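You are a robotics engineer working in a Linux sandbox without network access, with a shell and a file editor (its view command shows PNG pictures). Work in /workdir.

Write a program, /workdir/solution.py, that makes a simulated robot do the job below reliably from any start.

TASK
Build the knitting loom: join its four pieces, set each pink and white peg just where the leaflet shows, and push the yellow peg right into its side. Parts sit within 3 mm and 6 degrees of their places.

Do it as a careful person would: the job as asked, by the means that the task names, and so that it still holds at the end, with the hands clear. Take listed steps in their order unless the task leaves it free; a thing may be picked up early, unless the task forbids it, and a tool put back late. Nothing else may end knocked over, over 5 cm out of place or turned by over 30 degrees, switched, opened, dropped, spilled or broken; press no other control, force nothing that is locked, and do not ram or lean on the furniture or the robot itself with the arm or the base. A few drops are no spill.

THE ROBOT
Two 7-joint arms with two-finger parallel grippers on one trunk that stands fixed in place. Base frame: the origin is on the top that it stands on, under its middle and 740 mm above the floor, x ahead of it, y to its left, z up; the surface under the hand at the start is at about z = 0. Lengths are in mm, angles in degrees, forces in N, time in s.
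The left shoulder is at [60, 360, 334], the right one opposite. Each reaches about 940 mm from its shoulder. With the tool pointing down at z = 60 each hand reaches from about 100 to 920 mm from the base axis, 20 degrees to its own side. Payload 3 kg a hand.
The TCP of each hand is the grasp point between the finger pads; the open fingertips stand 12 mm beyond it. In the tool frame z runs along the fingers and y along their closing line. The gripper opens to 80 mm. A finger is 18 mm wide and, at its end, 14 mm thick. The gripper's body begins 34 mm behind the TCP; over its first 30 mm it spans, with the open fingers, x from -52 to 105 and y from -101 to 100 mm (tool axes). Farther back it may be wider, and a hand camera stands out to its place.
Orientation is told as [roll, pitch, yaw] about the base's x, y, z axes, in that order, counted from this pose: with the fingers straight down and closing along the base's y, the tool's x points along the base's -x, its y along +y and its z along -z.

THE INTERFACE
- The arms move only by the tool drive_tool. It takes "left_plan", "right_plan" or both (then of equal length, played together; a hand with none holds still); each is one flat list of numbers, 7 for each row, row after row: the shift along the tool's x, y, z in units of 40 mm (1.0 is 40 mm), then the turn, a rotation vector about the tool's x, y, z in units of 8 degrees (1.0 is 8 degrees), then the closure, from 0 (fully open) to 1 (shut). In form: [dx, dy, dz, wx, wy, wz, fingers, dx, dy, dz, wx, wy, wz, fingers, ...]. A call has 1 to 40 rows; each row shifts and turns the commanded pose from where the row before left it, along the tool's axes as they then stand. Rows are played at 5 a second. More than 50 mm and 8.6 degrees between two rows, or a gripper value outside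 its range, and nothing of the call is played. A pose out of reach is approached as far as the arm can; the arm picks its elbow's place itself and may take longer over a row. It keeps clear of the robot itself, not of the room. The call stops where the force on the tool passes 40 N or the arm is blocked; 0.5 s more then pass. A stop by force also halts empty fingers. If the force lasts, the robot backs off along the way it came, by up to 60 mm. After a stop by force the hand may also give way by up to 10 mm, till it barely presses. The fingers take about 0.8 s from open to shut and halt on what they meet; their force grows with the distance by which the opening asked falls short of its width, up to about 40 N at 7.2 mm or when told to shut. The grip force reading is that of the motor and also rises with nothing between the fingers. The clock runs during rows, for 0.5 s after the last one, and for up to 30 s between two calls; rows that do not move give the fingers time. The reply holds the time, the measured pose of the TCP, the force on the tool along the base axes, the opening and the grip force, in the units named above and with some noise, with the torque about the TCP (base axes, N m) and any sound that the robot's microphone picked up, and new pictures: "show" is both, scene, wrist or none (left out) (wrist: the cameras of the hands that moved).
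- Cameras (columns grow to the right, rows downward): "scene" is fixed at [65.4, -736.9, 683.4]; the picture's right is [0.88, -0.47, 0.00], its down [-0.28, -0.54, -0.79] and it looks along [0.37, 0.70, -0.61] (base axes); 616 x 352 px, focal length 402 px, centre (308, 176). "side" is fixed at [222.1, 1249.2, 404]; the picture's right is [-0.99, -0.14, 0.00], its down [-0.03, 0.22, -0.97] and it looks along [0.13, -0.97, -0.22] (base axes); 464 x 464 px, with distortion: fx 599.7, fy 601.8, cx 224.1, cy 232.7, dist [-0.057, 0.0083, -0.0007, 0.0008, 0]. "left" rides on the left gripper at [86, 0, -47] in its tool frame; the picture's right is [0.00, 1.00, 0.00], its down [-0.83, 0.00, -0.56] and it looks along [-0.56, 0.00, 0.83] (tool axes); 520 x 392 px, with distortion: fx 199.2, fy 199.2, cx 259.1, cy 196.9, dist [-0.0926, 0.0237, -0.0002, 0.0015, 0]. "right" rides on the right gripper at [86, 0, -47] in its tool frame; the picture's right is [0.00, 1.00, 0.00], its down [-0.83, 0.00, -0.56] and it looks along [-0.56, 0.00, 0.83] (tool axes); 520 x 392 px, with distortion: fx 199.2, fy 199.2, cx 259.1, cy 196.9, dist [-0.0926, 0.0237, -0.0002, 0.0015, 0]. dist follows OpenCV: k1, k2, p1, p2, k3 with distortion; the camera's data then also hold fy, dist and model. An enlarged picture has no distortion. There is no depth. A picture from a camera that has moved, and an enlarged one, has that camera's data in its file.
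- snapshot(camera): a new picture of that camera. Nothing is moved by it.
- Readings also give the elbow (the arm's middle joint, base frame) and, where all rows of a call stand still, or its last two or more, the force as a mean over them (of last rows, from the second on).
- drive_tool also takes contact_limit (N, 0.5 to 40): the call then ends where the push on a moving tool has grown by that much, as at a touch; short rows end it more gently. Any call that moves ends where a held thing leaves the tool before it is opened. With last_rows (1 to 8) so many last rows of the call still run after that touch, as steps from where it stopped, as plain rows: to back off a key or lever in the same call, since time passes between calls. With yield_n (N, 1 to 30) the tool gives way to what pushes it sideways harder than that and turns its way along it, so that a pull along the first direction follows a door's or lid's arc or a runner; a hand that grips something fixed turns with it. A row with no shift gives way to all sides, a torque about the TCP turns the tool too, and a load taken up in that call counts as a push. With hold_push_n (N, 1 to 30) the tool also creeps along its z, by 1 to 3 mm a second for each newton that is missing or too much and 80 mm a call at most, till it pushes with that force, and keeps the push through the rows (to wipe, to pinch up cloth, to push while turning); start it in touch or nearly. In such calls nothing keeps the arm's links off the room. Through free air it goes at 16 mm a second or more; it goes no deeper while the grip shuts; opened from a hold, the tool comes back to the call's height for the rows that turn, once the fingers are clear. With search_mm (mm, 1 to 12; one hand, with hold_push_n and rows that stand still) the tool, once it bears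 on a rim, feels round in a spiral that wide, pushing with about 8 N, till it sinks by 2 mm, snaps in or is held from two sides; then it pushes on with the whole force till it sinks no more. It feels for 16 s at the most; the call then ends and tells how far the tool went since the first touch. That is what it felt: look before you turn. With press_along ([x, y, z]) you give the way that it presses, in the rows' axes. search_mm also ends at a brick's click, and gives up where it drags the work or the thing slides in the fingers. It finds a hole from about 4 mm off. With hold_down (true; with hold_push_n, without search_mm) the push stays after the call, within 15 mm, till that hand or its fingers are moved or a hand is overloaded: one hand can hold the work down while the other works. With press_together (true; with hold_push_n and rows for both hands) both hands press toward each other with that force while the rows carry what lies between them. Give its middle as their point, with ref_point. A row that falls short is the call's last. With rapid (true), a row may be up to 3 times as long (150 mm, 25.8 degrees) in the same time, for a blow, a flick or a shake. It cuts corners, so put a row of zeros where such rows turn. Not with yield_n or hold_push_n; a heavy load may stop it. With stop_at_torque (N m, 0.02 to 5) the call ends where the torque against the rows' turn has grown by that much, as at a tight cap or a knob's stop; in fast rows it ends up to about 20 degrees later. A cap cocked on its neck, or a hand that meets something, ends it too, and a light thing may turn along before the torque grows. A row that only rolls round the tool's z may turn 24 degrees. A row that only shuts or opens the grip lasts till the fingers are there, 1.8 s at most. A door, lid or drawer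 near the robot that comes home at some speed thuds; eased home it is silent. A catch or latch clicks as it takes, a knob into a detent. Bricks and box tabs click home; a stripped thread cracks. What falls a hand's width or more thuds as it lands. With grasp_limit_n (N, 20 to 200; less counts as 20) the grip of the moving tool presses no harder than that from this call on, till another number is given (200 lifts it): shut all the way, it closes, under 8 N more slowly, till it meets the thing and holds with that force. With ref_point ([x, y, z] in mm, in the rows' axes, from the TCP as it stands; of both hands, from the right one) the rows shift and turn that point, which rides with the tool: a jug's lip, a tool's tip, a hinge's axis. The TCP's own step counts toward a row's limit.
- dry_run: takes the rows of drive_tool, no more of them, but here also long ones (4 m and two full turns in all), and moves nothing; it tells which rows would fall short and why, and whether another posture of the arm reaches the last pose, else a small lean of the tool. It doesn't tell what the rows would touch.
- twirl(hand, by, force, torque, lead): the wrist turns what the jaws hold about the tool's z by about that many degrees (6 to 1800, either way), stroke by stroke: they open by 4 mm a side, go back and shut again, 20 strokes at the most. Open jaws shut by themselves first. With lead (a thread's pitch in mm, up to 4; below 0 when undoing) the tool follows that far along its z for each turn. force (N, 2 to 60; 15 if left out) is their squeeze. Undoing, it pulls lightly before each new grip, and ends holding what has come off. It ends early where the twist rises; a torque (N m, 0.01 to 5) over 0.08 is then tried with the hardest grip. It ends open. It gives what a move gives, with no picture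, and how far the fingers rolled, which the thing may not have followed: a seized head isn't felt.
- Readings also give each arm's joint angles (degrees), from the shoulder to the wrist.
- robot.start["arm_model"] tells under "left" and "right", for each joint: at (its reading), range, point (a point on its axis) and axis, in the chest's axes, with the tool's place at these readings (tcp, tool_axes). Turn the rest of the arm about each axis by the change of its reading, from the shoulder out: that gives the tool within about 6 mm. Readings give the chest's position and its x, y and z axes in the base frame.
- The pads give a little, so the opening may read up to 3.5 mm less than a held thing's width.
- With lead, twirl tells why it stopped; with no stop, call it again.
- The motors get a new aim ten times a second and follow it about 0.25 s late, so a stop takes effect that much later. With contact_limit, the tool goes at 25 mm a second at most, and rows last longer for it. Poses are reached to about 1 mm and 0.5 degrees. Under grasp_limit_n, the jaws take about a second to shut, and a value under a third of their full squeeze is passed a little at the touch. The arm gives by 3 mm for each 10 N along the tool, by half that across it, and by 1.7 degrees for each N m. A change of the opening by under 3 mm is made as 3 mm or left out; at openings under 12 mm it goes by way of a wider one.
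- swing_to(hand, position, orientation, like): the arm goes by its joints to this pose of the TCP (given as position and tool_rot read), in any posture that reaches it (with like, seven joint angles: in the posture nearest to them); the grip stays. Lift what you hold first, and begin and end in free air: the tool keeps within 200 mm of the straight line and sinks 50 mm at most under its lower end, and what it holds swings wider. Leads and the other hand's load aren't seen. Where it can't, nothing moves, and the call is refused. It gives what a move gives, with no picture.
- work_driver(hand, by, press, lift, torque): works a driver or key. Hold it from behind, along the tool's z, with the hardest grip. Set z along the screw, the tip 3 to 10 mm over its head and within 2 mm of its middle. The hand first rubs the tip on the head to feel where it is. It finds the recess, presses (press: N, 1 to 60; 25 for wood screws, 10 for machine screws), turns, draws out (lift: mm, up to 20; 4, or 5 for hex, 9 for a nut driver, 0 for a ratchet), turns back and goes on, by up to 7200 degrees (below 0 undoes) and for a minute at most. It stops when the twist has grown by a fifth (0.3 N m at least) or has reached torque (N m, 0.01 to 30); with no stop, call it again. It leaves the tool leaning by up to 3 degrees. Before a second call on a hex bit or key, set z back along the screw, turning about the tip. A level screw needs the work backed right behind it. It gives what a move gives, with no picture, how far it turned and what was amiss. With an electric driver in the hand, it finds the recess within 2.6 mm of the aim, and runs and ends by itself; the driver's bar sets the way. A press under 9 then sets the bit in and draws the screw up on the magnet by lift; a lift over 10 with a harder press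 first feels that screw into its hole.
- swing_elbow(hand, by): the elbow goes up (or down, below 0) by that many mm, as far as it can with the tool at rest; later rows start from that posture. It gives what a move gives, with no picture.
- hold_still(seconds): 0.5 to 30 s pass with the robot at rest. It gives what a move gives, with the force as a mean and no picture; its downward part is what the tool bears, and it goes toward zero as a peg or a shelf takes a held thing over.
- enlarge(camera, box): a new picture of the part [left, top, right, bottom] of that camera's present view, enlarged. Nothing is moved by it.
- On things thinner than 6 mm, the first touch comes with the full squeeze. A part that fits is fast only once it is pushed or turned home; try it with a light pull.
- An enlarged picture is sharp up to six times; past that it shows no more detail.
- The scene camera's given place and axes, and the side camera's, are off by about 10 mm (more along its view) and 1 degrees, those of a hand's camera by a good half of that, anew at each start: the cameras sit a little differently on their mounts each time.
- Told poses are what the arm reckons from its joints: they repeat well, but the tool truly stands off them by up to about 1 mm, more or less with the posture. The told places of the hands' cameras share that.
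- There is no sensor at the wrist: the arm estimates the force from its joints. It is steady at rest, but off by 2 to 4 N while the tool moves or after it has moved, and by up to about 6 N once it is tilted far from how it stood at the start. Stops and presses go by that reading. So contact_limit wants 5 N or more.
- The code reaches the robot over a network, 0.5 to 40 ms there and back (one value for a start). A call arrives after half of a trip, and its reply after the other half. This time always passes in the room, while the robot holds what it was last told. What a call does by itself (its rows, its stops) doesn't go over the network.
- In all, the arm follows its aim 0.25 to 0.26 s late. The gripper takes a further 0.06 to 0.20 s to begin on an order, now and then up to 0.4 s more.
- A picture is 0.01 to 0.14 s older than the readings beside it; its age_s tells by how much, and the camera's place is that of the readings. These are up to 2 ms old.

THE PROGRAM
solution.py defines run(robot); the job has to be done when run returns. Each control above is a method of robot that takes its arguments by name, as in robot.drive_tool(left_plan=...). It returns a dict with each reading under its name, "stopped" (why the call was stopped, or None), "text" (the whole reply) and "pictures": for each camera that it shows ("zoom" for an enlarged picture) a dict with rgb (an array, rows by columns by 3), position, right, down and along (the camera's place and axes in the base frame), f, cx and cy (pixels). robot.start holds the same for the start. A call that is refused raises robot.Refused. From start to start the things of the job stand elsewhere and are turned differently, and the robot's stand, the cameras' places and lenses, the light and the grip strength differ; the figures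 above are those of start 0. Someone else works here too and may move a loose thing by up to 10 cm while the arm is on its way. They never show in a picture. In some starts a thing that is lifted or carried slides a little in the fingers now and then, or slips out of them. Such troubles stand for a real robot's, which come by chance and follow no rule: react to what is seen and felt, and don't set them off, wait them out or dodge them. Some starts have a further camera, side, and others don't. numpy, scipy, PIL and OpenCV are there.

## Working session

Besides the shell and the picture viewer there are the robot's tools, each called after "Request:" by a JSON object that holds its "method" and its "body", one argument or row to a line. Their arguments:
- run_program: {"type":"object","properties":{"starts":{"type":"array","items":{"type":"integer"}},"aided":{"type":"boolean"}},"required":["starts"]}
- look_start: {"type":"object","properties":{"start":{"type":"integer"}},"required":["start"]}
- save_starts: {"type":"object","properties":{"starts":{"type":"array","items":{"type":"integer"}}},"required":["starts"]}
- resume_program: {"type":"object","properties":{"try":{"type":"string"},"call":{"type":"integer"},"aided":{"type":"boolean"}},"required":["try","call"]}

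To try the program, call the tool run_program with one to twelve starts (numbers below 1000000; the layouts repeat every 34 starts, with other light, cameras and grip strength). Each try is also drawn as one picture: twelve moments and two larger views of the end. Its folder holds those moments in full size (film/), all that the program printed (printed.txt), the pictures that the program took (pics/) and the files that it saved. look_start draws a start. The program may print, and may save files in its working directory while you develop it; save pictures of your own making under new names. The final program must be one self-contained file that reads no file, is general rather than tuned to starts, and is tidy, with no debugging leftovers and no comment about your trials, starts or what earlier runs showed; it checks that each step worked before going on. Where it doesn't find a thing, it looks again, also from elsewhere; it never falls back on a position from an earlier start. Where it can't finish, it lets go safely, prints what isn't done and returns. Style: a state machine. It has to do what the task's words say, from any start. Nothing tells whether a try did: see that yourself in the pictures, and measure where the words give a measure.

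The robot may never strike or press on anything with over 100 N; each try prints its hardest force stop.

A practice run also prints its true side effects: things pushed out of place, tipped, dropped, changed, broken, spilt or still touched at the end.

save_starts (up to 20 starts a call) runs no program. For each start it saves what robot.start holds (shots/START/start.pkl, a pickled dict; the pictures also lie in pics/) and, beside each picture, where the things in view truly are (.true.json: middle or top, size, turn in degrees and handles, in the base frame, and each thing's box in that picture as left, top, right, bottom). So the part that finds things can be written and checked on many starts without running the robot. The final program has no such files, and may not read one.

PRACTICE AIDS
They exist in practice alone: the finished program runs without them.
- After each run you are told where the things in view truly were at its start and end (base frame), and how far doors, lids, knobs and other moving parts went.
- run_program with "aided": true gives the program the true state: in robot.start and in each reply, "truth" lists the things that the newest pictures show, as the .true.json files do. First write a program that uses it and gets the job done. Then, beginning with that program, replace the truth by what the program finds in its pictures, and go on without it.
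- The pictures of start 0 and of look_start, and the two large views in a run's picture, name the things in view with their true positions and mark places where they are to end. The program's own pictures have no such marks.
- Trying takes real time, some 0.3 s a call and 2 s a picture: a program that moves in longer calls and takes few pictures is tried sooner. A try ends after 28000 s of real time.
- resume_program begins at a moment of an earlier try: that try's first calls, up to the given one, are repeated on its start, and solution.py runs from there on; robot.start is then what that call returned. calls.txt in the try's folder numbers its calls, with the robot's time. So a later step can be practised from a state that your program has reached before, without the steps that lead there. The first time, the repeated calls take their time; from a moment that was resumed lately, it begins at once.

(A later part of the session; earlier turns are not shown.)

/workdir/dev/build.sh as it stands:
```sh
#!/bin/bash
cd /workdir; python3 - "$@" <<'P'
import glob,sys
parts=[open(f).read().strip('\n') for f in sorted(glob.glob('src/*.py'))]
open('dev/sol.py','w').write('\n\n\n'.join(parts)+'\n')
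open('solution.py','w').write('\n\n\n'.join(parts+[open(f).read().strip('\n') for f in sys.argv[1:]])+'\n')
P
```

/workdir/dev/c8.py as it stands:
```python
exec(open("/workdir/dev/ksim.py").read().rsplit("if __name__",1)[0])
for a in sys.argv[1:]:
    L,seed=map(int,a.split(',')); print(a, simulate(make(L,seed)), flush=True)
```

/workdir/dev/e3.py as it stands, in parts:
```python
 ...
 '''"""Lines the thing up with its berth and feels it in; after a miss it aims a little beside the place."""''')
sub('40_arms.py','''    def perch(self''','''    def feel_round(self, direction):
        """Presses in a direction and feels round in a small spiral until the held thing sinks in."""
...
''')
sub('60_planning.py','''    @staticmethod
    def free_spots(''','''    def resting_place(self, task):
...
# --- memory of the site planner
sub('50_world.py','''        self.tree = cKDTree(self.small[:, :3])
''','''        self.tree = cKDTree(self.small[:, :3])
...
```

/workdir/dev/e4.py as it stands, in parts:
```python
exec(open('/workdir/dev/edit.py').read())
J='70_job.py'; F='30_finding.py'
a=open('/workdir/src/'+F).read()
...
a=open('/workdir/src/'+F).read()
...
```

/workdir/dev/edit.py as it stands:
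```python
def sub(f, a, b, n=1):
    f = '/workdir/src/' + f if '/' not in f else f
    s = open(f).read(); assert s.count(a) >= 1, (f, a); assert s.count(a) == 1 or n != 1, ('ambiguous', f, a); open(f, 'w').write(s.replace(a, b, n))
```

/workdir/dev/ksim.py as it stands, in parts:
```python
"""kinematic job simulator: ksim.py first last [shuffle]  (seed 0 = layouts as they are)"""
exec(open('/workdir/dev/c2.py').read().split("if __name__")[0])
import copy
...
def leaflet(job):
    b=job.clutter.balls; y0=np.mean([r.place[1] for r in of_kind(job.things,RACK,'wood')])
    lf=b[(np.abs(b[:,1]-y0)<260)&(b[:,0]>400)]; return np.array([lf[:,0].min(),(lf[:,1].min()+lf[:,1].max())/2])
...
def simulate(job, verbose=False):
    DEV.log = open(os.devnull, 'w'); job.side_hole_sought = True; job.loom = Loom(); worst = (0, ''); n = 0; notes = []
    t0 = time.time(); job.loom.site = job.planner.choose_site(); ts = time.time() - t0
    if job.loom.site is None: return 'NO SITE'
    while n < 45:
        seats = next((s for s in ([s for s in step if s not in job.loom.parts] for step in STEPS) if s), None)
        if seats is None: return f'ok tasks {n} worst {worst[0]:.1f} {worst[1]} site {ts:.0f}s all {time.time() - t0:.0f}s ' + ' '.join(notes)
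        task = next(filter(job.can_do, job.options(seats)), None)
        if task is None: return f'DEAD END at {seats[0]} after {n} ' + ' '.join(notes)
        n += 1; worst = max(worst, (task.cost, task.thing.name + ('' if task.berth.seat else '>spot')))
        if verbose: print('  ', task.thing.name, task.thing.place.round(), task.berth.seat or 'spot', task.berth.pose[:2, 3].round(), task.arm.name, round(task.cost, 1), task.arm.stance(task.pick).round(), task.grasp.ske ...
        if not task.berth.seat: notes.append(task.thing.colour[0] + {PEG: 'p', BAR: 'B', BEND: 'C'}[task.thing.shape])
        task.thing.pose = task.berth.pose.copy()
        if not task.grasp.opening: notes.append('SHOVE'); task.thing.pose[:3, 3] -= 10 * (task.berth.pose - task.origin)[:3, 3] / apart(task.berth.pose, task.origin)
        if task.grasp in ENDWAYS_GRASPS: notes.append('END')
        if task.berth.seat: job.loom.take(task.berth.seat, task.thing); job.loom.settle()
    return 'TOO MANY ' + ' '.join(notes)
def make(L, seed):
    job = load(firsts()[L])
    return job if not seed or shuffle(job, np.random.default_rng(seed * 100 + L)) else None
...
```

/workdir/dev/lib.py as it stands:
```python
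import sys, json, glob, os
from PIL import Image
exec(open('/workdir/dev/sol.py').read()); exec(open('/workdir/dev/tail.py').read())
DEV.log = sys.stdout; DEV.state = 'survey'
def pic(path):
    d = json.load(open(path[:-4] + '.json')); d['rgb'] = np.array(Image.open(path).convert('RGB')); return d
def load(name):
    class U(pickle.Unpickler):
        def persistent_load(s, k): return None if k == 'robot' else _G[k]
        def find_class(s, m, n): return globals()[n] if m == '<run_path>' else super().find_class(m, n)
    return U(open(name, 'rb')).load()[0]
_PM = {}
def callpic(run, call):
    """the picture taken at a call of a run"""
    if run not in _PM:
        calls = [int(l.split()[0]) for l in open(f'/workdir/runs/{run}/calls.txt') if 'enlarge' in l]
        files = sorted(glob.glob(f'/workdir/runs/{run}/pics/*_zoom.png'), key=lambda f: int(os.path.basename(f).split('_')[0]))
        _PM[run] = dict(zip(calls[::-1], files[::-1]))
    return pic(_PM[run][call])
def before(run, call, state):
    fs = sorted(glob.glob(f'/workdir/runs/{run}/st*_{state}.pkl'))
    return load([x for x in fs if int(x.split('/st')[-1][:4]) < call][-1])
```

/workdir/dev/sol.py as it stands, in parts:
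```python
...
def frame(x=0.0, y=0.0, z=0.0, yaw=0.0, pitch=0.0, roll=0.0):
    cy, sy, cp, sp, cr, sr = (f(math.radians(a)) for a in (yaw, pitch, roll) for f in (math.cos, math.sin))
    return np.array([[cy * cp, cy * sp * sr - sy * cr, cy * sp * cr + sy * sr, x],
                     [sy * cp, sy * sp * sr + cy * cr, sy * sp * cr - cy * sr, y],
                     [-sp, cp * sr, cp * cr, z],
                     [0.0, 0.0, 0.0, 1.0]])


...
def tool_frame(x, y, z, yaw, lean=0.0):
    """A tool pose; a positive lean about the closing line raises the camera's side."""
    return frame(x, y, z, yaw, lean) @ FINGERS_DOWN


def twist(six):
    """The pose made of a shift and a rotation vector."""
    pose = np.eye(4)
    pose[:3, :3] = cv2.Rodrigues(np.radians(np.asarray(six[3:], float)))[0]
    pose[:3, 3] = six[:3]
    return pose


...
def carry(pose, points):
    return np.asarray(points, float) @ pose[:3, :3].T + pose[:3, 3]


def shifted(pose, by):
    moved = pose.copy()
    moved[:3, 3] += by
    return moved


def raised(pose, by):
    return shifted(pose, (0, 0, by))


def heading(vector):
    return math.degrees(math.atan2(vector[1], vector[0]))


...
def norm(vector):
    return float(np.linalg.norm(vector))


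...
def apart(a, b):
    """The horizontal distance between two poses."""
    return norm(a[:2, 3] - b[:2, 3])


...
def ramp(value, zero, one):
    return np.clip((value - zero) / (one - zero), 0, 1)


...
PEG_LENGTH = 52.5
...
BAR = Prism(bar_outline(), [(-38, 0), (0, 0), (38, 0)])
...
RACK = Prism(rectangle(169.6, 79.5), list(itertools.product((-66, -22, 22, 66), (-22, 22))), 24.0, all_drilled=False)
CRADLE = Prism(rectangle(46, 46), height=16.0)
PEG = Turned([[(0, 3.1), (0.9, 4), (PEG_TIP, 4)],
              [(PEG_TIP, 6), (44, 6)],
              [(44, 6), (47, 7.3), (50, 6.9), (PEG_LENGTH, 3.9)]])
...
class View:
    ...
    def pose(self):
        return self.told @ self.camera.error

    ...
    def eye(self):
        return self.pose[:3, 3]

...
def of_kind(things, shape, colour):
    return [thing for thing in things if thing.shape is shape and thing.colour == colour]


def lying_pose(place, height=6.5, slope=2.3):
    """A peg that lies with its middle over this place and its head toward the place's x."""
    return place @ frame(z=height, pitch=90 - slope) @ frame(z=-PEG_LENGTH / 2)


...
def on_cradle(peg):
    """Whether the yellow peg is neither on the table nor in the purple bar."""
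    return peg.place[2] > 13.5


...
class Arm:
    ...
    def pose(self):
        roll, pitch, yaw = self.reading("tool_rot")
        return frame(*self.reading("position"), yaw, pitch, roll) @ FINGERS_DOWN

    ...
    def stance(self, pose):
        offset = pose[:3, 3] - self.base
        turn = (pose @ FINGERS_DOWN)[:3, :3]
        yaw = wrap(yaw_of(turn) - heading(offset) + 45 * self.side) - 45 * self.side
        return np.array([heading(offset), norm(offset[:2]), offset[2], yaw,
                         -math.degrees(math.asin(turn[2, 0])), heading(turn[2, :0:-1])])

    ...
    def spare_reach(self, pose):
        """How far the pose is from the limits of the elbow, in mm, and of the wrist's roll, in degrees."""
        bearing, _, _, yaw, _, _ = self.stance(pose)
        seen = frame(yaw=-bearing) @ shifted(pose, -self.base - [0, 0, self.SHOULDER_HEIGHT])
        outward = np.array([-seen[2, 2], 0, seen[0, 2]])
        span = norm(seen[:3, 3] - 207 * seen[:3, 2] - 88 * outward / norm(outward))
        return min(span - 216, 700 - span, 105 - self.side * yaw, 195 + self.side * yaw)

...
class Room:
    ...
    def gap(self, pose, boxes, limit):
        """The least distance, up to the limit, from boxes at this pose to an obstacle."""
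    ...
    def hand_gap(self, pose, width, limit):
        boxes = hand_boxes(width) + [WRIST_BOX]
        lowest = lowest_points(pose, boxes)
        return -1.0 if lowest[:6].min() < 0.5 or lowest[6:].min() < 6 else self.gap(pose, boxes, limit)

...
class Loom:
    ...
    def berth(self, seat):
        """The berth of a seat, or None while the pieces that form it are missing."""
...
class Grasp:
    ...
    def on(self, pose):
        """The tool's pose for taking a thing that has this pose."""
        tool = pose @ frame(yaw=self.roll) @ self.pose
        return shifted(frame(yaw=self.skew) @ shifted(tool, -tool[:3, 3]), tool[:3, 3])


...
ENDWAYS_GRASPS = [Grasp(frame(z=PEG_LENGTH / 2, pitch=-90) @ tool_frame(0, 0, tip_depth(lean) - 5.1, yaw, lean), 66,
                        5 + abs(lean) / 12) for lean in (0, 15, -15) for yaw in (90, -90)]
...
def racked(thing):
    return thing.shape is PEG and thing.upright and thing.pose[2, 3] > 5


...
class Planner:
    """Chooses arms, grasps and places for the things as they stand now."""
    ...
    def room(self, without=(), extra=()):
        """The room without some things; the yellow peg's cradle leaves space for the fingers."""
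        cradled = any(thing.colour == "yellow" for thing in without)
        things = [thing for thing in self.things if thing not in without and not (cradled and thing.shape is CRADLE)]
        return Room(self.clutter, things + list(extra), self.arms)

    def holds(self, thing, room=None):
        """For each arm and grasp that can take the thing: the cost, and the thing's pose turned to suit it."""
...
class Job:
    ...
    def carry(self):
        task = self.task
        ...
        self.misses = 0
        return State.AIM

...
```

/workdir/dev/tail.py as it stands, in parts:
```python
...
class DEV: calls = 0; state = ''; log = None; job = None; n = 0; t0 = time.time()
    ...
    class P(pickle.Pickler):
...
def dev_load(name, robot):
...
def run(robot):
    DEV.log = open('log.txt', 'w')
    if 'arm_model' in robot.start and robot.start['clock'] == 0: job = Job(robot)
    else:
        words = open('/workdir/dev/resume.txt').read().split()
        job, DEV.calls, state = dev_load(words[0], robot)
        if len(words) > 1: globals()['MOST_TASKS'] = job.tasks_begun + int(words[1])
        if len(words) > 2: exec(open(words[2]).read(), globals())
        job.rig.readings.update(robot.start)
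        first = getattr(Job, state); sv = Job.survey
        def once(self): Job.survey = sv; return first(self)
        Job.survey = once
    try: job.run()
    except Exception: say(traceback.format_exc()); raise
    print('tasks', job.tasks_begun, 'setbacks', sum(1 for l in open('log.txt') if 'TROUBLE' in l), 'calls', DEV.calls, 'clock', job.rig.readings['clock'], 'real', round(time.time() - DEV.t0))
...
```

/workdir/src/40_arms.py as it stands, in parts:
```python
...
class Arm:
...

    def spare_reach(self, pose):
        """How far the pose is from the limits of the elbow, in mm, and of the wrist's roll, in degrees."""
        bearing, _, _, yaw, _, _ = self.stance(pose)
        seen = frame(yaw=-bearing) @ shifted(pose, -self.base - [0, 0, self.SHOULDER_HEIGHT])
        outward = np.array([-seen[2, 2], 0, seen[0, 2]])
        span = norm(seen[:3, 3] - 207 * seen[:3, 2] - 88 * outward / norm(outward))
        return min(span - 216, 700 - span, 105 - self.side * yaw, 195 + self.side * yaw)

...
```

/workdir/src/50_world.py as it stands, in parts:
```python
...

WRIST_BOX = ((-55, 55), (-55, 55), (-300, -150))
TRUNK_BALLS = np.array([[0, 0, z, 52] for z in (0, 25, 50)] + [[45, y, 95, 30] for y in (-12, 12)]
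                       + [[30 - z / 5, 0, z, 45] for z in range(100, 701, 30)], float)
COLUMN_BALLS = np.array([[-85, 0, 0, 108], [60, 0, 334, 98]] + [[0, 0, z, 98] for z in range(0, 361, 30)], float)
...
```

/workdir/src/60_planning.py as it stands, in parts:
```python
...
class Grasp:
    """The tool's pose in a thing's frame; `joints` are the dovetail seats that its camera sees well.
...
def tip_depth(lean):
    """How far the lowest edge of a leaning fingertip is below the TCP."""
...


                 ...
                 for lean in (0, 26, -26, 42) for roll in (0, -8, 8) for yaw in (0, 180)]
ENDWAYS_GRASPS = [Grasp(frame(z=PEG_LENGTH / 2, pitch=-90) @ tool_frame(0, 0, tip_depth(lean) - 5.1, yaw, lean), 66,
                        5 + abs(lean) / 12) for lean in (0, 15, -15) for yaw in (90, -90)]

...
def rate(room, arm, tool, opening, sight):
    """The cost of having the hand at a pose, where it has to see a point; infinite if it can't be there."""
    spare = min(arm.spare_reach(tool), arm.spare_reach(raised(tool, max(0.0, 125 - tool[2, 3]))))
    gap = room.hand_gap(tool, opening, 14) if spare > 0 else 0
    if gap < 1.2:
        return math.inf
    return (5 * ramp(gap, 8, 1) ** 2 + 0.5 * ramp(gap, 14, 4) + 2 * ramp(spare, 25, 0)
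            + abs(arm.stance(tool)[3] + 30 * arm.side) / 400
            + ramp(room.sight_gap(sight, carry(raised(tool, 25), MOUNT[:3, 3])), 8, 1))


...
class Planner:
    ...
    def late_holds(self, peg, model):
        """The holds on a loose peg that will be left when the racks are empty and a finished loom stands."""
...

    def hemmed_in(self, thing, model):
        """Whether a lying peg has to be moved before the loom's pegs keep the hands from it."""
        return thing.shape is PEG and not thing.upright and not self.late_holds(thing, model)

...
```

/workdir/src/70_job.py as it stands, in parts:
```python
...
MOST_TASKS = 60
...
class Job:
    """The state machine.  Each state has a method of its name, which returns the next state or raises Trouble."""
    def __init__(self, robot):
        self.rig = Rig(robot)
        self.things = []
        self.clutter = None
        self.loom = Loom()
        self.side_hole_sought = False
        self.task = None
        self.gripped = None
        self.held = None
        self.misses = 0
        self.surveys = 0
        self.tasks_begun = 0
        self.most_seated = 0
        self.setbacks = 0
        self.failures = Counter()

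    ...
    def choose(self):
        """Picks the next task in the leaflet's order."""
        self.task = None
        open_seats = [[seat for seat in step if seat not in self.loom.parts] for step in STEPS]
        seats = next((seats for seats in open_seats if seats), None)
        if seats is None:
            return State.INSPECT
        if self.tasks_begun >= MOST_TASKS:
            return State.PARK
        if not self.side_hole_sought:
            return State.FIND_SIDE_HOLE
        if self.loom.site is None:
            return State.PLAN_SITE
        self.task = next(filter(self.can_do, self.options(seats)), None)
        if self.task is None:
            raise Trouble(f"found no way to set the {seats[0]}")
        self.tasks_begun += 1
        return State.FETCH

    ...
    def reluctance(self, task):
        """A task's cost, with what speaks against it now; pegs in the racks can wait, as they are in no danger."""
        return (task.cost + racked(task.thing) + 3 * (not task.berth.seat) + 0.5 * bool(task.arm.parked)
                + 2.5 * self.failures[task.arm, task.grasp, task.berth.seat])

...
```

```bash
cd /workdir && cat > dev/c9.py <<'E'
exec(open("/workdir/dev/ksim.py").read().rsplit("if __name__",1)[0])
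for L,seed in ((1,2),(10,3)):
    job=make(L,seed); y=of_kind(job.things,PEG,'yellow')[0]; P=job.planner; room=P.room([t for t in job.things if t.shape not in (RACK,CRADLE)])
    print(y.place, heading(y.pose[:3,2]), leaflet(job), job.clutter.wall)
    for g in ENDWAYS_GRASPS:
        t=g.on(y.pose); print('  ', room.hand_gap(t,66,20), [round(min(a.spare_reach(t),a.spare_reach(raised(t,100)))) for a in job.rig.arms], job.rig.arms[0].stance(t).round())
job=make(14,1); bar=of_kind(job.things,BAR,'purple')[0]; P=job.planner; room,rest=P.room(),P.room([bar])
for (turn, behind), length in itertools.product(((0, 92), (180, 92), (90, 40), (270, 40)), (45, 80,120)):
    way = bar.pose[:3, :3] @ frame(yaw=turn)[:3, 0]
    print(turn,length,[round(rest.gap(shifted(bar.pose, run * way), [BAR.box], 8),1) for run in (length / 2, length)], len(P.holds(replace(bar, pose=shifted(bar.pose, (length - 10) * way)), rest)))
E
python3 dev/c9.py
```

```text
[ 558.1  -192.48   15.93] 162.4580966013333 [522.  72.] [  1.  -0. 726.]
   -10.102982171307715 [-21, 32] [  19.  526.   23. -126.    0.   -1.]
   20 [141, -15] [ 19. 526.  23.  54.  -0.   1.]
   -3.7873092737322622 [-21, 4] [  19.  526.   25. -126.   15.   -1.]
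   -8.191638852024198 [141, -16] [ 19. 526.  25.  54.  15.   1.]
   -9.871375141794147 [-21, 54] [  19.  526.   25. -126.  -15.   -1.]
   20 [141, -15] [ 19. 526.  25.  54. -15.   1.]
[ 543.62 -826.24   15.74] 154.9782262346641 [ 534. -540.] [  1.    -0.   730.24]
   -10.315975439101862 [34, -498] [-44. 672.  23. -71.   0.   0.]
   20 [86, -498] [-44. 672.  23. 109.  -0.  -0.]
   -0.4703839660764402 [34, -535] [-44. 672.  25. -71.  15.   0.]
   1.717220801061842 [86, -465] [-44. 672.  25. 109.  15.  -0.]
   -10.99221029125556 [34, -465] [-44. 672.  25. -71. -15.   0.]
   20 [86, -535] [-44. 672.  25. 109. -15.  -0.]
0 45 [8, 8] 0
0 80 [8, 8] 1
0 120 [8, 8] 9
180 45 [8, 8] 0
180 80 [8, 8] 1
180 120 [8, np.float64(-9.4)] 4
90 45 [8, np.float64(5.9)] 0
90 80 [8, np.float64(-11.0)] 3
90 120 [np.float64(-9.1), np.float64(3.6)] 0
270 45 [np.float64(-3.1), np.float64(-25.6)] 0
270 80 [np.float64(-20.6), np.float64(-60.6)] 0
270 120 [np.float64(-40.6), np.float64(-98.0)] 0
```

```bash
cd /workdir && python3 - <<'E'
exec(open('dev/edit.py').read())
sub('60_planning.py','''ENDWAYS_GRASPS = [Grasp(frame(z=PEG_LENGTH / 2, pitch=-90) @ tool_frame(0, 0, tip_depth(lean) - 5.1, yaw, lean), 66,
                        5 + abs(lean) / 12) for lean in (0, 15, -15) for yaw in (90, -90)]''','''ENDWAYS_GRASPS = [Grasp(inv(lying_pose(frame())) @ tool_frame(0, 0, 1.2 + tip_depth(0), yaw), 66, 5.0)
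                  for yaw in (90, -90)]''')
sub('60_planning.py','''        return thing.shape is PEG and not thing.upright and not self.late_holds(thing, model)''','''        near = thing.shape is PEG and not thing.upright and apart(thing.pose, model.site) < 260
        return near and not self.late_holds(thing, model)''')
E
bash dev/build.sh dev/tail.py; export OMP_NUM_THREADS=1 OPENBLAS_NUM_THREADS=1
(python3 dev/c8.py 1,2 > /tmp/o0.txt 2>&1 &); python3 dev/c8.py 10,3; sleep 8; cat /tmp/o0.txt; echo "/workdir/runs/042_start36/st0565_choose.pkl" > dev/resume.txt
```

```text
10,3 ok tasks 21 worst 9.4 yellow peg>spot site 14s all 36s tC yp END
1,2 ok tasks 23 worst 8.3 yellow peg>spot site 15s all 41s tC wp wp yp END
```

Request:
{"method": "resume_program", "body": {
  "try": "042_start36",
  "call": 565
}}

```text
start 36: the program ran to its end; ended at 887 s after 108 calls; force stops 0; side effects: none; picture: runs/043_start36/film.png
truly, at the start (base frame, mm): knitting loom bar middle [307.0, -190.0, 11.0], turned -15.0 degrees; knitting loom bar middle [334.0, -62.0, 11.0], turned 67.0 degrees; knitting loom bend middle [141.0, -31.0, 11.0], turned -78.0 degrees; knitting loom bend middle [102.0, -533.0, 11.0], turned -1.0 degrees; loom peg middle [185.0, 168.0, 26.0], turned 170.0 degrees; loom peg middle [269.0, 68.0, 36.0], turned -90.0 degrees; loom peg middle [313.0, 112.0, 36.0], turned -90.0 degrees; loom peg middle [313.0, 68.0, 36.0], turned -90.0 degrees; loom peg middle [357.0, 112.0, 36.0], turned -90.0 degrees; loom peg middle [357.0, 68.0, 36.0], turned -90.0 degrees; loom peg middle [401.0, 112.0, 36.0], turned -90.0 degrees; loom peg middle [274.0, -557.0, 36.0], turned -90.0 degrees; loom peg middle [274.0, -601.0, 36.0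], turned -90.0 degrees; loom peg middle [318.0, -557.0, 36.0], turned -90.0 degrees; loom peg middle [318.0, -601.0, 36.0], turned -90.0 degrees; loom peg middle [362.0, -557.0, 36.0], turned -90.0 degrees
truly, at the end (base frame, mm): knitting loom bar middle [288.0, -147.0, 11.0], turned -74.0 degrees; knitting loom bar middle [384.0, -121.0, 11.0], turned 106.0 degrees; knitting loom bend middle [311.0, -47.0, 11.0], turned 106.0 degrees; knitting loom bend middle [360.0, -220.0, 11.0], turned -75.0 degrees; loom peg middle [359.0, -48.0, 34.0], turned 141.0 degrees; loom peg middle [401.0, -195.0, 34.0], turned -161.0 degrees; loom peg middle [298.0, -183.0, 34.0], turned -102.0 degrees; loom peg middle [384.0, -121.0, 34.0], turned -123.0 degrees; loom peg middle [345.0, -238.0, 34.0], turned -131.0 degrees; loom peg middle [289.0, -39.0, 34.0], turned -44.0 degrees; loom peg middle [277.0, -110.0, 34.0], turned -63.0 degrees; loom peg middle [288.0, -147.0, 34.0], turned 44.0 degrees; loom peg middle [312.0, -219.0, 34.0], turned -101.0 degrees; loom peg middle [326.0, -29.0, 34.0], turned -89.0 degrees; loom peg middle [374.0, -84.0, 34.0], turned 27.0 degrees; loom peg middle [270.0, -73.0, 34.0], turned 8.0 degrees
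call 570 FETCH: the right hand did not arrive: stopped in row 1 (right hand): the arm was blocked (forearm on something outside); the commanded pose is now the measured one
The loom is built.
tasks 23 setbacks 1 calls 673 clock 886.8 real 513
```

```bash
cd /workdir && grep -v "      fit" runs/043_start36/log.txt | cut -c1-220 | head -50; sed -n '566,572p' runs/043_start36/calls.txt | cut -c1-300; ls runs/043_start36/*.jpg
```

```text
CHOOSE call 565 clock 745.4 real 397
  task yellow peg [ 536. -417.   16.] -> spot [362. 248.   5.] right cost 7.57 pick [ -5. 454.  26. -27.  27.   0.] put [ 62. 664.  16.  58.  28.  -0.]
FETCH call 566 clock 745.4 real 398
    ! 570 drive_tool stopped in row 1 (right hand): the arm was blocked (forearm on something outside); the commanded pose is now the measured one  [[-3.3, -1.3, -2.9], [-0.5, 0.9, -0.4]]
  TROUBLE the right hand did not arrive: stopped in row 1 (right hand): the arm was blocked (forearm on something outside); the commanded pose is now the measured one
RECOVER call 570 clock 751.3 real 400
SURVEY call 573 clock 754.5 real 402
  found {'wood_f': 3, 'teal_f': 3, 'purple_f': 1, 'pink': 7, 'white': 7, 'yellow': 1} lying 0 seated 18
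CHOOSE call 624 clock 784.5 real 451
  task yellow peg [ 537. -417.   16.] -> spot [388. 248.   5.] right cost 8.19 pick [ -5. 454.  23. -27.   0.   8.] put [ 62. 663.  13.  -2.   2.  -0.]
FETCH call 625 clock 784.5 real 459
CARRY call 632 clock 818.5 real 464
AIM call 633 clock 825.4 real 468
LAY call 634 clock 825.4 real 469
RELEASE call 636 clock 828.0 real 470
CHECK call 639 clock 830.5 real 472
CHOOSE call 640 clock 830.5 real 472
  task yellow peg [387. 249.   5.] -> yellow peg [ 288. -167.   11.] left cost 3.18 pick [-23. 341.  14. -98.  -3.  -0.] put [-69. 571.  18. -96.  -0.   0.]
FETCH call 643 clock 837.5 real 475
CARRY call 651 clock 849.7 real 481
AIM call 653 clock 856.8 real 485
ENTER call 654 clock 856.8 real 486
    meas [-0.22  0.11 17.56 -0.07  0.23 -0.17] F [ 0.  -0.6  1.6] w 10.8
    meas [-0.98  0.15  7.64  0.59  0.91 -0.18] F [-0.8 -0.2  1.3] w 10.8
SEAT call 658 clock 862.1 real 493
    meas [-1.1   0.06  7.57  0.62  0.91 -0.17] F [-0.8 -0.2  1.3] w 10.8
    meas [-1.18 -0.15 -0.09  0.6   1.19 -0.08] F [-2.6 -1.6  0.3] w 10.8
RELEASE call 661 clock 864.7 real 499
CHECK call 664 clock 867.5 real 503
  seated yellow peg misfit 0.37 [ 0.05  0.   -0.37]
CHOOSE call 665 clock 867.5 real 504
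INSPECT call 665 clock 867.5 real 504
PARK call 671 clock 880.4 real 511
566 745.8 s dry_run
567 746.5 s drive_tool
568 750.2 s drive_tool
569 750.2 s enlarge
570 751.3 s drive_tool
571 752.0 s drive_tool
572 753.4 s drive_tool
runs/043_start36/d0569_fetch.jpg
runs/043_start36/d0628_fetch.jpg
runs/043_start36/d0631_fetch.jpg
runs/043_start36/d0634_aim.jpg
runs/043_start36/d0638_release.jpg
runs/043_start36/d0640_check.jpg
runs/043_start36/d0646_fetch.jpg
runs/043_start36/d0649_fetch.jpg
runs/043_start36/d0654_aim.jpg
runs/043_start36/d0656_enter.jpg
runs/043_start36/d0658_enter.jpg
runs/043_start36/d0659_seat.jpg
runs/043_start36/d0661_seat.jpg
runs/043_start36/d0663_release.jpg
runs/043_start36/d0665_check.jpg
runs/043_start36/d0668_inspect.jpg
runs/043_start36/d0671_inspect.jpg
```

View /workdir/runs/043_start36/film.png

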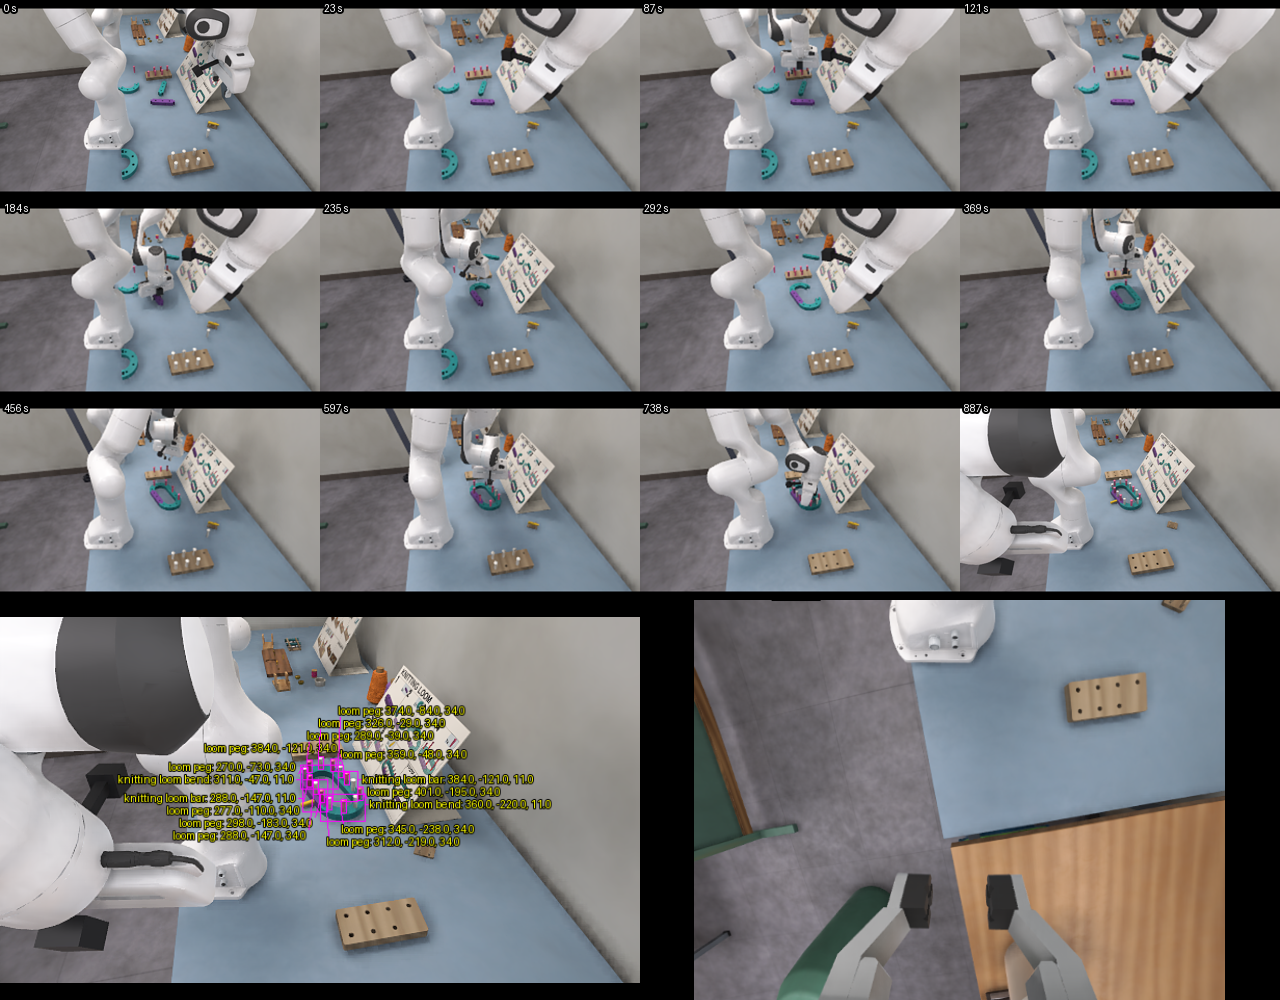

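```bash
cd /workdir && cat > dev/d1.py <<'E'
exec(open('/workdir/dev/lib.py').read())
job=load('/workdir/runs/043_start36/st0570_recover.pkl'); r=job.rig.readings; a=job.rig.arms[0]
print({k:v for k,v in r.items() if k.startswith('right')})
m=r['arm_model']['right']; q=np.array(r['right_joint angles']); T=np.eye(4); T[:3,3]=r['chest position']
for k in range(7):
    p,ax=np.array(m['point'][k]),np.array(m['axis'][k])
    print(k+1, carry(T,p).round(), (T[:3,:3]@ax).round(2))
    T=T@frame(*p)@twist([0,0,0,*(ax*(q[k]-m['at'][k]))])@frame(*-p)
print(carry(T,m['tcp']))
print(json.load(open('/workdir/runs/043_start36/pics/000_scene.json'))['position'])
b=job.clutter.balls; print(b[:,2].max(), job.clutter.wall)
E
python3 dev/d1.py; ls runs/043_start36/film
```

```text
{'right_position': [514.4, -401.9, 78.9], 'right_tool_rot': [-0.1, 26.7, -32.2], 'right_wrist_force': [-3.3, -1.3, -2.9], 'right_wrist_torque': [-0.15, -0.17, -0.09], 'right_gripper_width': 24.3, 'right_grasp_force': 0.1, 'right_joint angles': [-133.9, -39.6, 124.4, 124.2, 44.7, 69.3, -8.4], 'right_elbow': [274.1, -236.1, 547.8], "right joints allow a turn about the tool's z of": [140.0, -210.0], 'right_mean force': [-2.42, -0.74, -2.0]}
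1 [  60. -360.  334.] [0. 0. 1.]
2 [  60. -360.  334.] [ 0.72 -0.69  0.  ]
3 [ 200. -215.  578.] [0.44 0.46 0.77]
4 [ 274. -236.  548.] [ 0.03  0.85 -0.53]
5 [ 535. -398.  303.] [ 0.49 -0.47 -0.73]
6 [ 535. -398.  303.] [ 0.64  0.77 -0.07]
7 [ 553. -425.  169.] [-0.38  0.24 -0.89]
[ 514.76 -401.59   79.18]
00_0s.png
01_23s.png
02_87s.png
03_121s.png
04_184s.png
05_235s.png
06_292s.png
07_369s.png
08_456s.png
09_597s.png
10_738s.png
11_887s.pngTraceback (most recent call last):
  File "/workdir/dev/d1.py", line 10, in <module>
    print(json.load(open('/workdir/runs/043_start36/pics/000_scene.json'))['position'])
                    ~~~~^^^^^^^^^^^^^^^^^^^^^^^^^^^^^^^^^^^^^^^^^^^^^^^^^
FileNotFoundError: [Errno 2] No such file or directory: '/workdir/runs/043_start36/pics/000_scene.json'
```

```bash
cd /workdir && python3 - <<'E'
exec(open('dev/edit.py').read())
sub('40_arms.py','''    def spare_reach(self, pose):
        """How far the pose is from the limits of the elbow, in mm, and of the wrist's roll, in degrees."""
        bearing, _, _, yaw, _, _ = self.stance(pose)
        seen = frame(yaw=-bearing) @ shifted(pose, -self.base - [0, 0, self.SHOULDER_HEIGHT])
        outward = np.array([-seen[2, 2], 0, seen[0, 2]])
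        span = norm(seen[:3, 3] - 207 * seen[:3, 2] - 88 * outward / norm(outward))
        return''','''    def wrist(self, pose):
        """Where the forearm ends for a tool pose if the elbow is up, with x pointing away from the arm's base."""
        plane = frame(yaw=heading(pose[:3, 3] - self.base))
        outward = carry(plane, [-pose[2, 2], 0, plane[:3, 0] @ pose[:3, 2]])
        return shifted(plane, pose[:3, 3] - 207 * pose[:3, 2] - 88 * outward / norm(outward))

    def spare_reach(self, pose):
        """How far the pose is from the limits of the elbow, in mm, and of the wrist's roll, in degrees."""
        span, yaw = norm(self.wrist(pose)[:3, 3] - self.base - [0, 0, self.SHOULDER_HEIGHT]), self.stance(pose)[3]
        return''')
sub('50_world.py','''WRIST_BOX = ((-55, 55), (-55, 55), (-300, -150))
''','''WRIST_BOX = ((-55, 55), (-55, 55), (-300, -150))
FOREARM_BOX = ((-50, 50), (-55, 130), (-50, 50))
''')
sub('60_planning.py','''    if gap < 1.2:
        return math.inf
    return (5 * ramp(gap, 8, 1) ** 2 + 0.5 * ramp(gap, 14, 4) + 2 * ramp(spare, 25, 0)
''','''    forearm_gap = room.gap(arm.wrist(tool), [FOREARM_BOX], 40) if gap > 1.2 else -math.inf
    if forearm_gap < -15:
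        return math.inf
    return (5 * ramp(gap, 8, 1) ** 2 + 0.5 * ramp(gap, 14, 4) + 6 * ramp(forearm_gap, 40, -15) + 2 * ramp(spare, 25, 0)
''')
E
bash dev/build.sh dev/tail.py; export OMP_NUM_THREADS=1 OPENBLAS_NUM_THREADS=1; (python3 dev/ksim.py 0 0 0 2 > /tmp/k0.txt 2>&1 &) ; python3 dev/ksim.py 0 0 1 2 > /tmp/k1.txt 2>&1; sleep 70; cat /tmp/k0.txt /tmp/k1.txt
```

```text
0 0 ok tasks 25 worst 9.9 white peg>spot site 16s all 51s tC pp pp wp wp wp
2 0 ok tasks 22 worst 6.0 yellow peg site 18s all 46s tB tC wp
6 0 ok tasks 23 worst 7.1 white peg>spot site 17s all 45s tB tC pB wp
9 0 ok tasks 20 worst 6.9 pink peg site 18s all 48s tB
11 0 ok tasks 22 worst 6.0 white peg>spot site 19s all 47s tC pp wp
22 0 ok tasks 23 worst 7.1 white peg>spot site 19s all 45s tC tB wp wp
25 0 ok tasks 21 worst 7.8 white peg>spot site 17s all 46s wp wp
29 0 ok tasks 22 worst 9.2 white peg>spot site 18s all 49s tB wp wp
33 0 ok tasks 27 worst 7.4 pink peg>spot site 15s all 44s tC tC tB pp pp wp wp wp
1 0 ok tasks 23 worst 8.3 pink peg site 20s all 56s tB wp wp wp
3 0 ok tasks 24 worst 17.4 purple bar>spot site 32s all 60s pB tC pp pp wp
7 0 ok tasks 25 worst 7.3 white peg>spot site 19s all 53s tC tC wp wp wp wp
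10 0 ok tasks 21 worst 7.0 teal bar>spot site 17s all 46s tC tB
14 0 ok tasks 24 worst 11.3 teal bar>spot site 19s all 50s tB wp wp wp wp
23 0 ok tasks 21 worst 6.9 teal bend>spot site 18s all 44s tC wp
26 0 ok tasks 22 worst 5.7 white peg>spot site 18s all 46s tC wp wp
30 0 TOO MANY tC wp wp wp wp wp wp wp wp wp wp wp wp wp wp wp wp wp wp wp wp wp wp wp wp wp wp wp
```

```bash
cd /workdir && export OMP_NUM_THREADS=1 OPENBLAS_NUM_THREADS=1; sed -i 's/while n < 45/while n < 32/' dev/ksim.py; python3 dev/ksim.py one 30 0 | sed -n '17,26p'
```

```text
   white peg [ 419. -537.   37.] white peg 2 [448. 162.] right 0.8 [-26. 400.  44.  25.  -0.  -0.] 0.0
   white peg [ 193. -632.   27.] white peg 7 [316. 238.] right 3.0 [-64. 303.  34. 122. -15.  -0.] 0.0
   white peg [ 356. -442.    6.] spot [ 388. -142.] right 6.1 [-15. 307.  15. -66.  15.  -0.] 0.0
   white peg [ 375. -165.    6.] spot [ 388. -142.] right 5.1 [ 31. 366.  14.  29.  -0.  -0.] 0.0
   white peg [ 375. -165.    6.] spot [ 388. -142.] right 5.1 [ 31. 366.  14.  29.  -0.  -0.] 0.0
   white peg [ 375. -165.    6.] spot [ 388. -142.] right 5.1 [ 31. 366.  14.  29.  -0.  -0.] 0.0
   white peg [ 375. -165.    6.] spot [ 388. -142.] right 5.1 [ 31. 366.  14.  29.  -0.  -0.] 0.0
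   white peg [ 375. -165.    6.] spot [ 388. -142.] right 5.1 [ 31. 366.  14.  29.  -0.  -0.] 0.0
   white peg [ 375. -165.    6.] spot [ 388. -142.] right 5.1 [ 31. 366.  14.  29.  -0.  -0.] 0.0
   white peg [ 375. -165.    6.] spot [ 388. -142.] right 5.1 [ 31. 366.  14.  29.  -0.  -0.] 0.0
```

View /tmp/a.png

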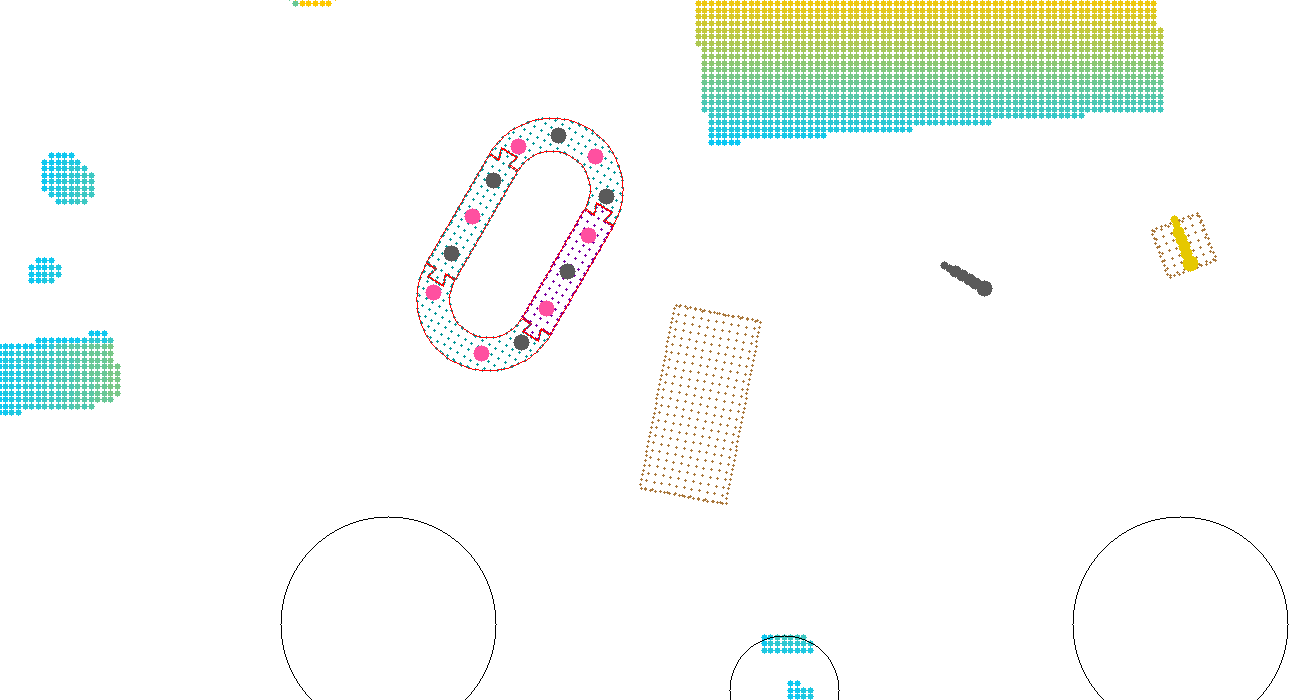

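```bash
cd /workdir && python3 - <<'E'
exec(open('dev/edit.py').read())
sub('70_job.py','        self.tasks_begun = 0\n','        self.history = []\n')
sub('70_job.py','if self.tasks_begun >= MOST_TASKS:','if len(self.history) >= MOST_TASKS:')
sub('70_job.py','        self.tasks_begun += 1\n','        self.history.append(self.task)\n')
sub('70_job.py','''        """A task's cost, with what speaks against it now; pegs in the racks can wait, as they are in no danger."""
        return (task.cost + racked(task.thing) + 3 * (not task.berth.seat) + 0.5 * bool(task.arm.parked)
''','''        """A task's cost, with what speaks against it now: pegs in a rack can wait, and detours shouldn't repeat."""
        repeats = sum(old.thing is task.thing and abs(old.berth.pose[2, 2] - task.berth.pose[2, 2]) < 0.5
                      for old in self.history)
        return (task.cost + racked(task.thing) + (3 + 4 * repeats) * (not task.berth.seat) + 0.5 * bool(task.arm.parked)
''')
s=open('dev/tail.py').read().replace("job.tasks_begun","len(job.history)").replace("        job, DEV.calls, state = dev_load(words[0], robot)\n","        job, DEV.calls, state = dev_load(words[0], robot); job.__dict__.setdefault('history', [])\n"); open('dev/tail.py','w').write(s)
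s=open('dev/ksim.py').read().replace("job.side_hole_sought = True;","job.side_hole_sought = True; job.history = [];").replace("        n += 1; worst","        job.history.append(task); n += 1; worst").replace("while n < 32","while n < 40"); open('dev/ksim.py','w').write(s)
E
bash dev/build.sh dev/tail.py; export OMP_NUM_THREADS=1 OPENBLAS_NUM_THREADS=1; python3 dev/ksim.py one 30 0 | sed -n '19,30p'
cat > dev/p_lean.py <<'E'
_gf = grasps_for
def grasps_for(thing):
    g = _gf(thing)
    if thing.colour == 'yellow' and on_cradle(thing) and thing.pose[2, 3] < 17 and apart(thing.pose, of_kind(DEV.job.things, CRADLE, 'wood')[0].pose) < 40:
        return [x for x in g if FORCE(x)] if DEV.inholds else g
    return g
_holds = Planner.holds
def holds(self, *a):
    DEV.inholds = True
    try: return _holds(self, *a)
    finally: DEV.inholds = False
Planner.holds = holds; DEV.inholds = False
_ch = Job.choose
def choose(self): DEV.job = self; return _ch(self)
Job.choose = choose
lean_of = lambda g: round(abs(math.degrees(math.asin(g.pose[2, 2]))))
E
(cat dev/p_lean.py; echo "FORCE = lambda g: g in ENDWAYS_GRASPS") > dev/p1.py
(cat dev/p_lean.py; echo "FORCE = lambda g: lean_of(g) == 42 and g.roll") > dev/p2.py
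(cat dev/p_lean.py; echo "FORCE = lambda g: lean_of(g) == 26") > dev/p3.py
echo "/workdir/runs/042_start36/st0565_choose.pkl 5 /workdir/dev/p1.py" > dev/resume.txt
```

```text
   white peg [ 356. -442.    6.] spot [ 388. -142.] right 6.1 [-15. 307.  15. -66.  15.  -0.] 0.0
   white peg [ 375. -165.    6.] spot [ 375. -165.] left 5.0 [-60. 617.  16. -60.  48.   0.] 0.0
   white peg [ 375. -165.   26.] white peg 6 [325. 308.] right 3.5 [ 32. 370.  34.  28.  15.   0.] 0.0
   yellow peg [ 407. -362.   17.] yellow peg [396. 186.] right 3.8 [ -1. 345.  24.  21.  -0.  -0.] 0.0
ok tasks 22 worst 6.3 teal bend>spot site 19s all 46s tC wp wp
```

Request:
{"method": "resume_program", "body": {
  "try": "042_start36",
  "call": 565
}}

```text
start 36: the program ran to its end; ended at 840 s after 66 calls; force stops 0; side effects: none; picture: runs/044_start36/film.png
truly, at the start (base frame, mm): knitting loom bar middle [307.0, -190.0, 11.0], turned -15.0 degrees; knitting loom bar middle [334.0, -62.0, 11.0], turned 67.0 degrees; knitting loom bend middle [141.0, -31.0, 11.0], turned -78.0 degrees; knitting loom bend middle [102.0, -533.0, 11.0], turned -1.0 degrees; loom peg middle [185.0, 168.0, 26.0], turned 170.0 degrees; loom peg middle [269.0, 68.0, 36.0], turned -90.0 degrees; loom peg middle [313.0, 112.0, 36.0], turned -90.0 degrees; loom peg middle [313.0, 68.0, 36.0], turned -90.0 degrees; loom peg middle [357.0, 112.0, 36.0], turned -90.0 degrees; loom peg middle [357.0, 68.0, 36.0], turned -90.0 degrees; loom peg middle [401.0, 112.0, 36.0], turned -90.0 degrees; loom peg middle [274.0, -557.0, 36.0], turned -90.0 degrees; loom peg middle [274.0, -601.0, 36.0], turned -90.0 degrees; loom peg middle [318.0, -557.0, 36.0], turned -90.0 degrees; loom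 peg middle [318.0, -601.0, 36.0], turned -90.0 degrees; loom peg middle [362.0, -557.0, 36.0], turned -90.0 degrees
truly, at the end (base frame, mm): knitting loom bar middle [293.0, -147.0, 11.0], turned -74.0 degrees; knitting loom bar middle [389.0, -120.0, 11.0], turned 106.0 degrees; knitting loom bend middle [316.0, -47.0, 11.0], turned 106.0 degrees; knitting loom bend middle [365.0, -220.0, 11.0], turned -75.0 degrees; loom peg middle [364.0, -47.0, 34.0], turned 142.0 degrees; loom peg middle [406.0, -195.0, 34.0], turned -161.0 degrees; loom peg middle [303.0, -183.0, 34.0], turned -102.0 degrees; loom peg middle [389.0, -120.0, 34.0], turned -123.0 degrees; loom peg middle [350.0, -238.0, 34.0], turned -131.0 degrees; loom peg middle [294.0, -39.0, 34.0], turned -43.0 degrees; loom peg middle [282.0, -110.0, 34.0], turned -63.0 degrees; loom peg middle [293.0, -147.0, 34.0], turned 44.0 degrees; loom peg middle [317.0, -219.0, 34.0], turned -101.0 degrees; loom peg middle [330.0, -29.0, 34.0], turned -88.0 degrees; loom peg middle [378.0, -84.0, 34.0], turned 28.0 degrees; loom peg middle [275.0, -73.0, 34.0], turned 8.0 degrees
The loom is built.
tasks 2 setbacks 0 calls 631 clock 839.6 real 81
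```

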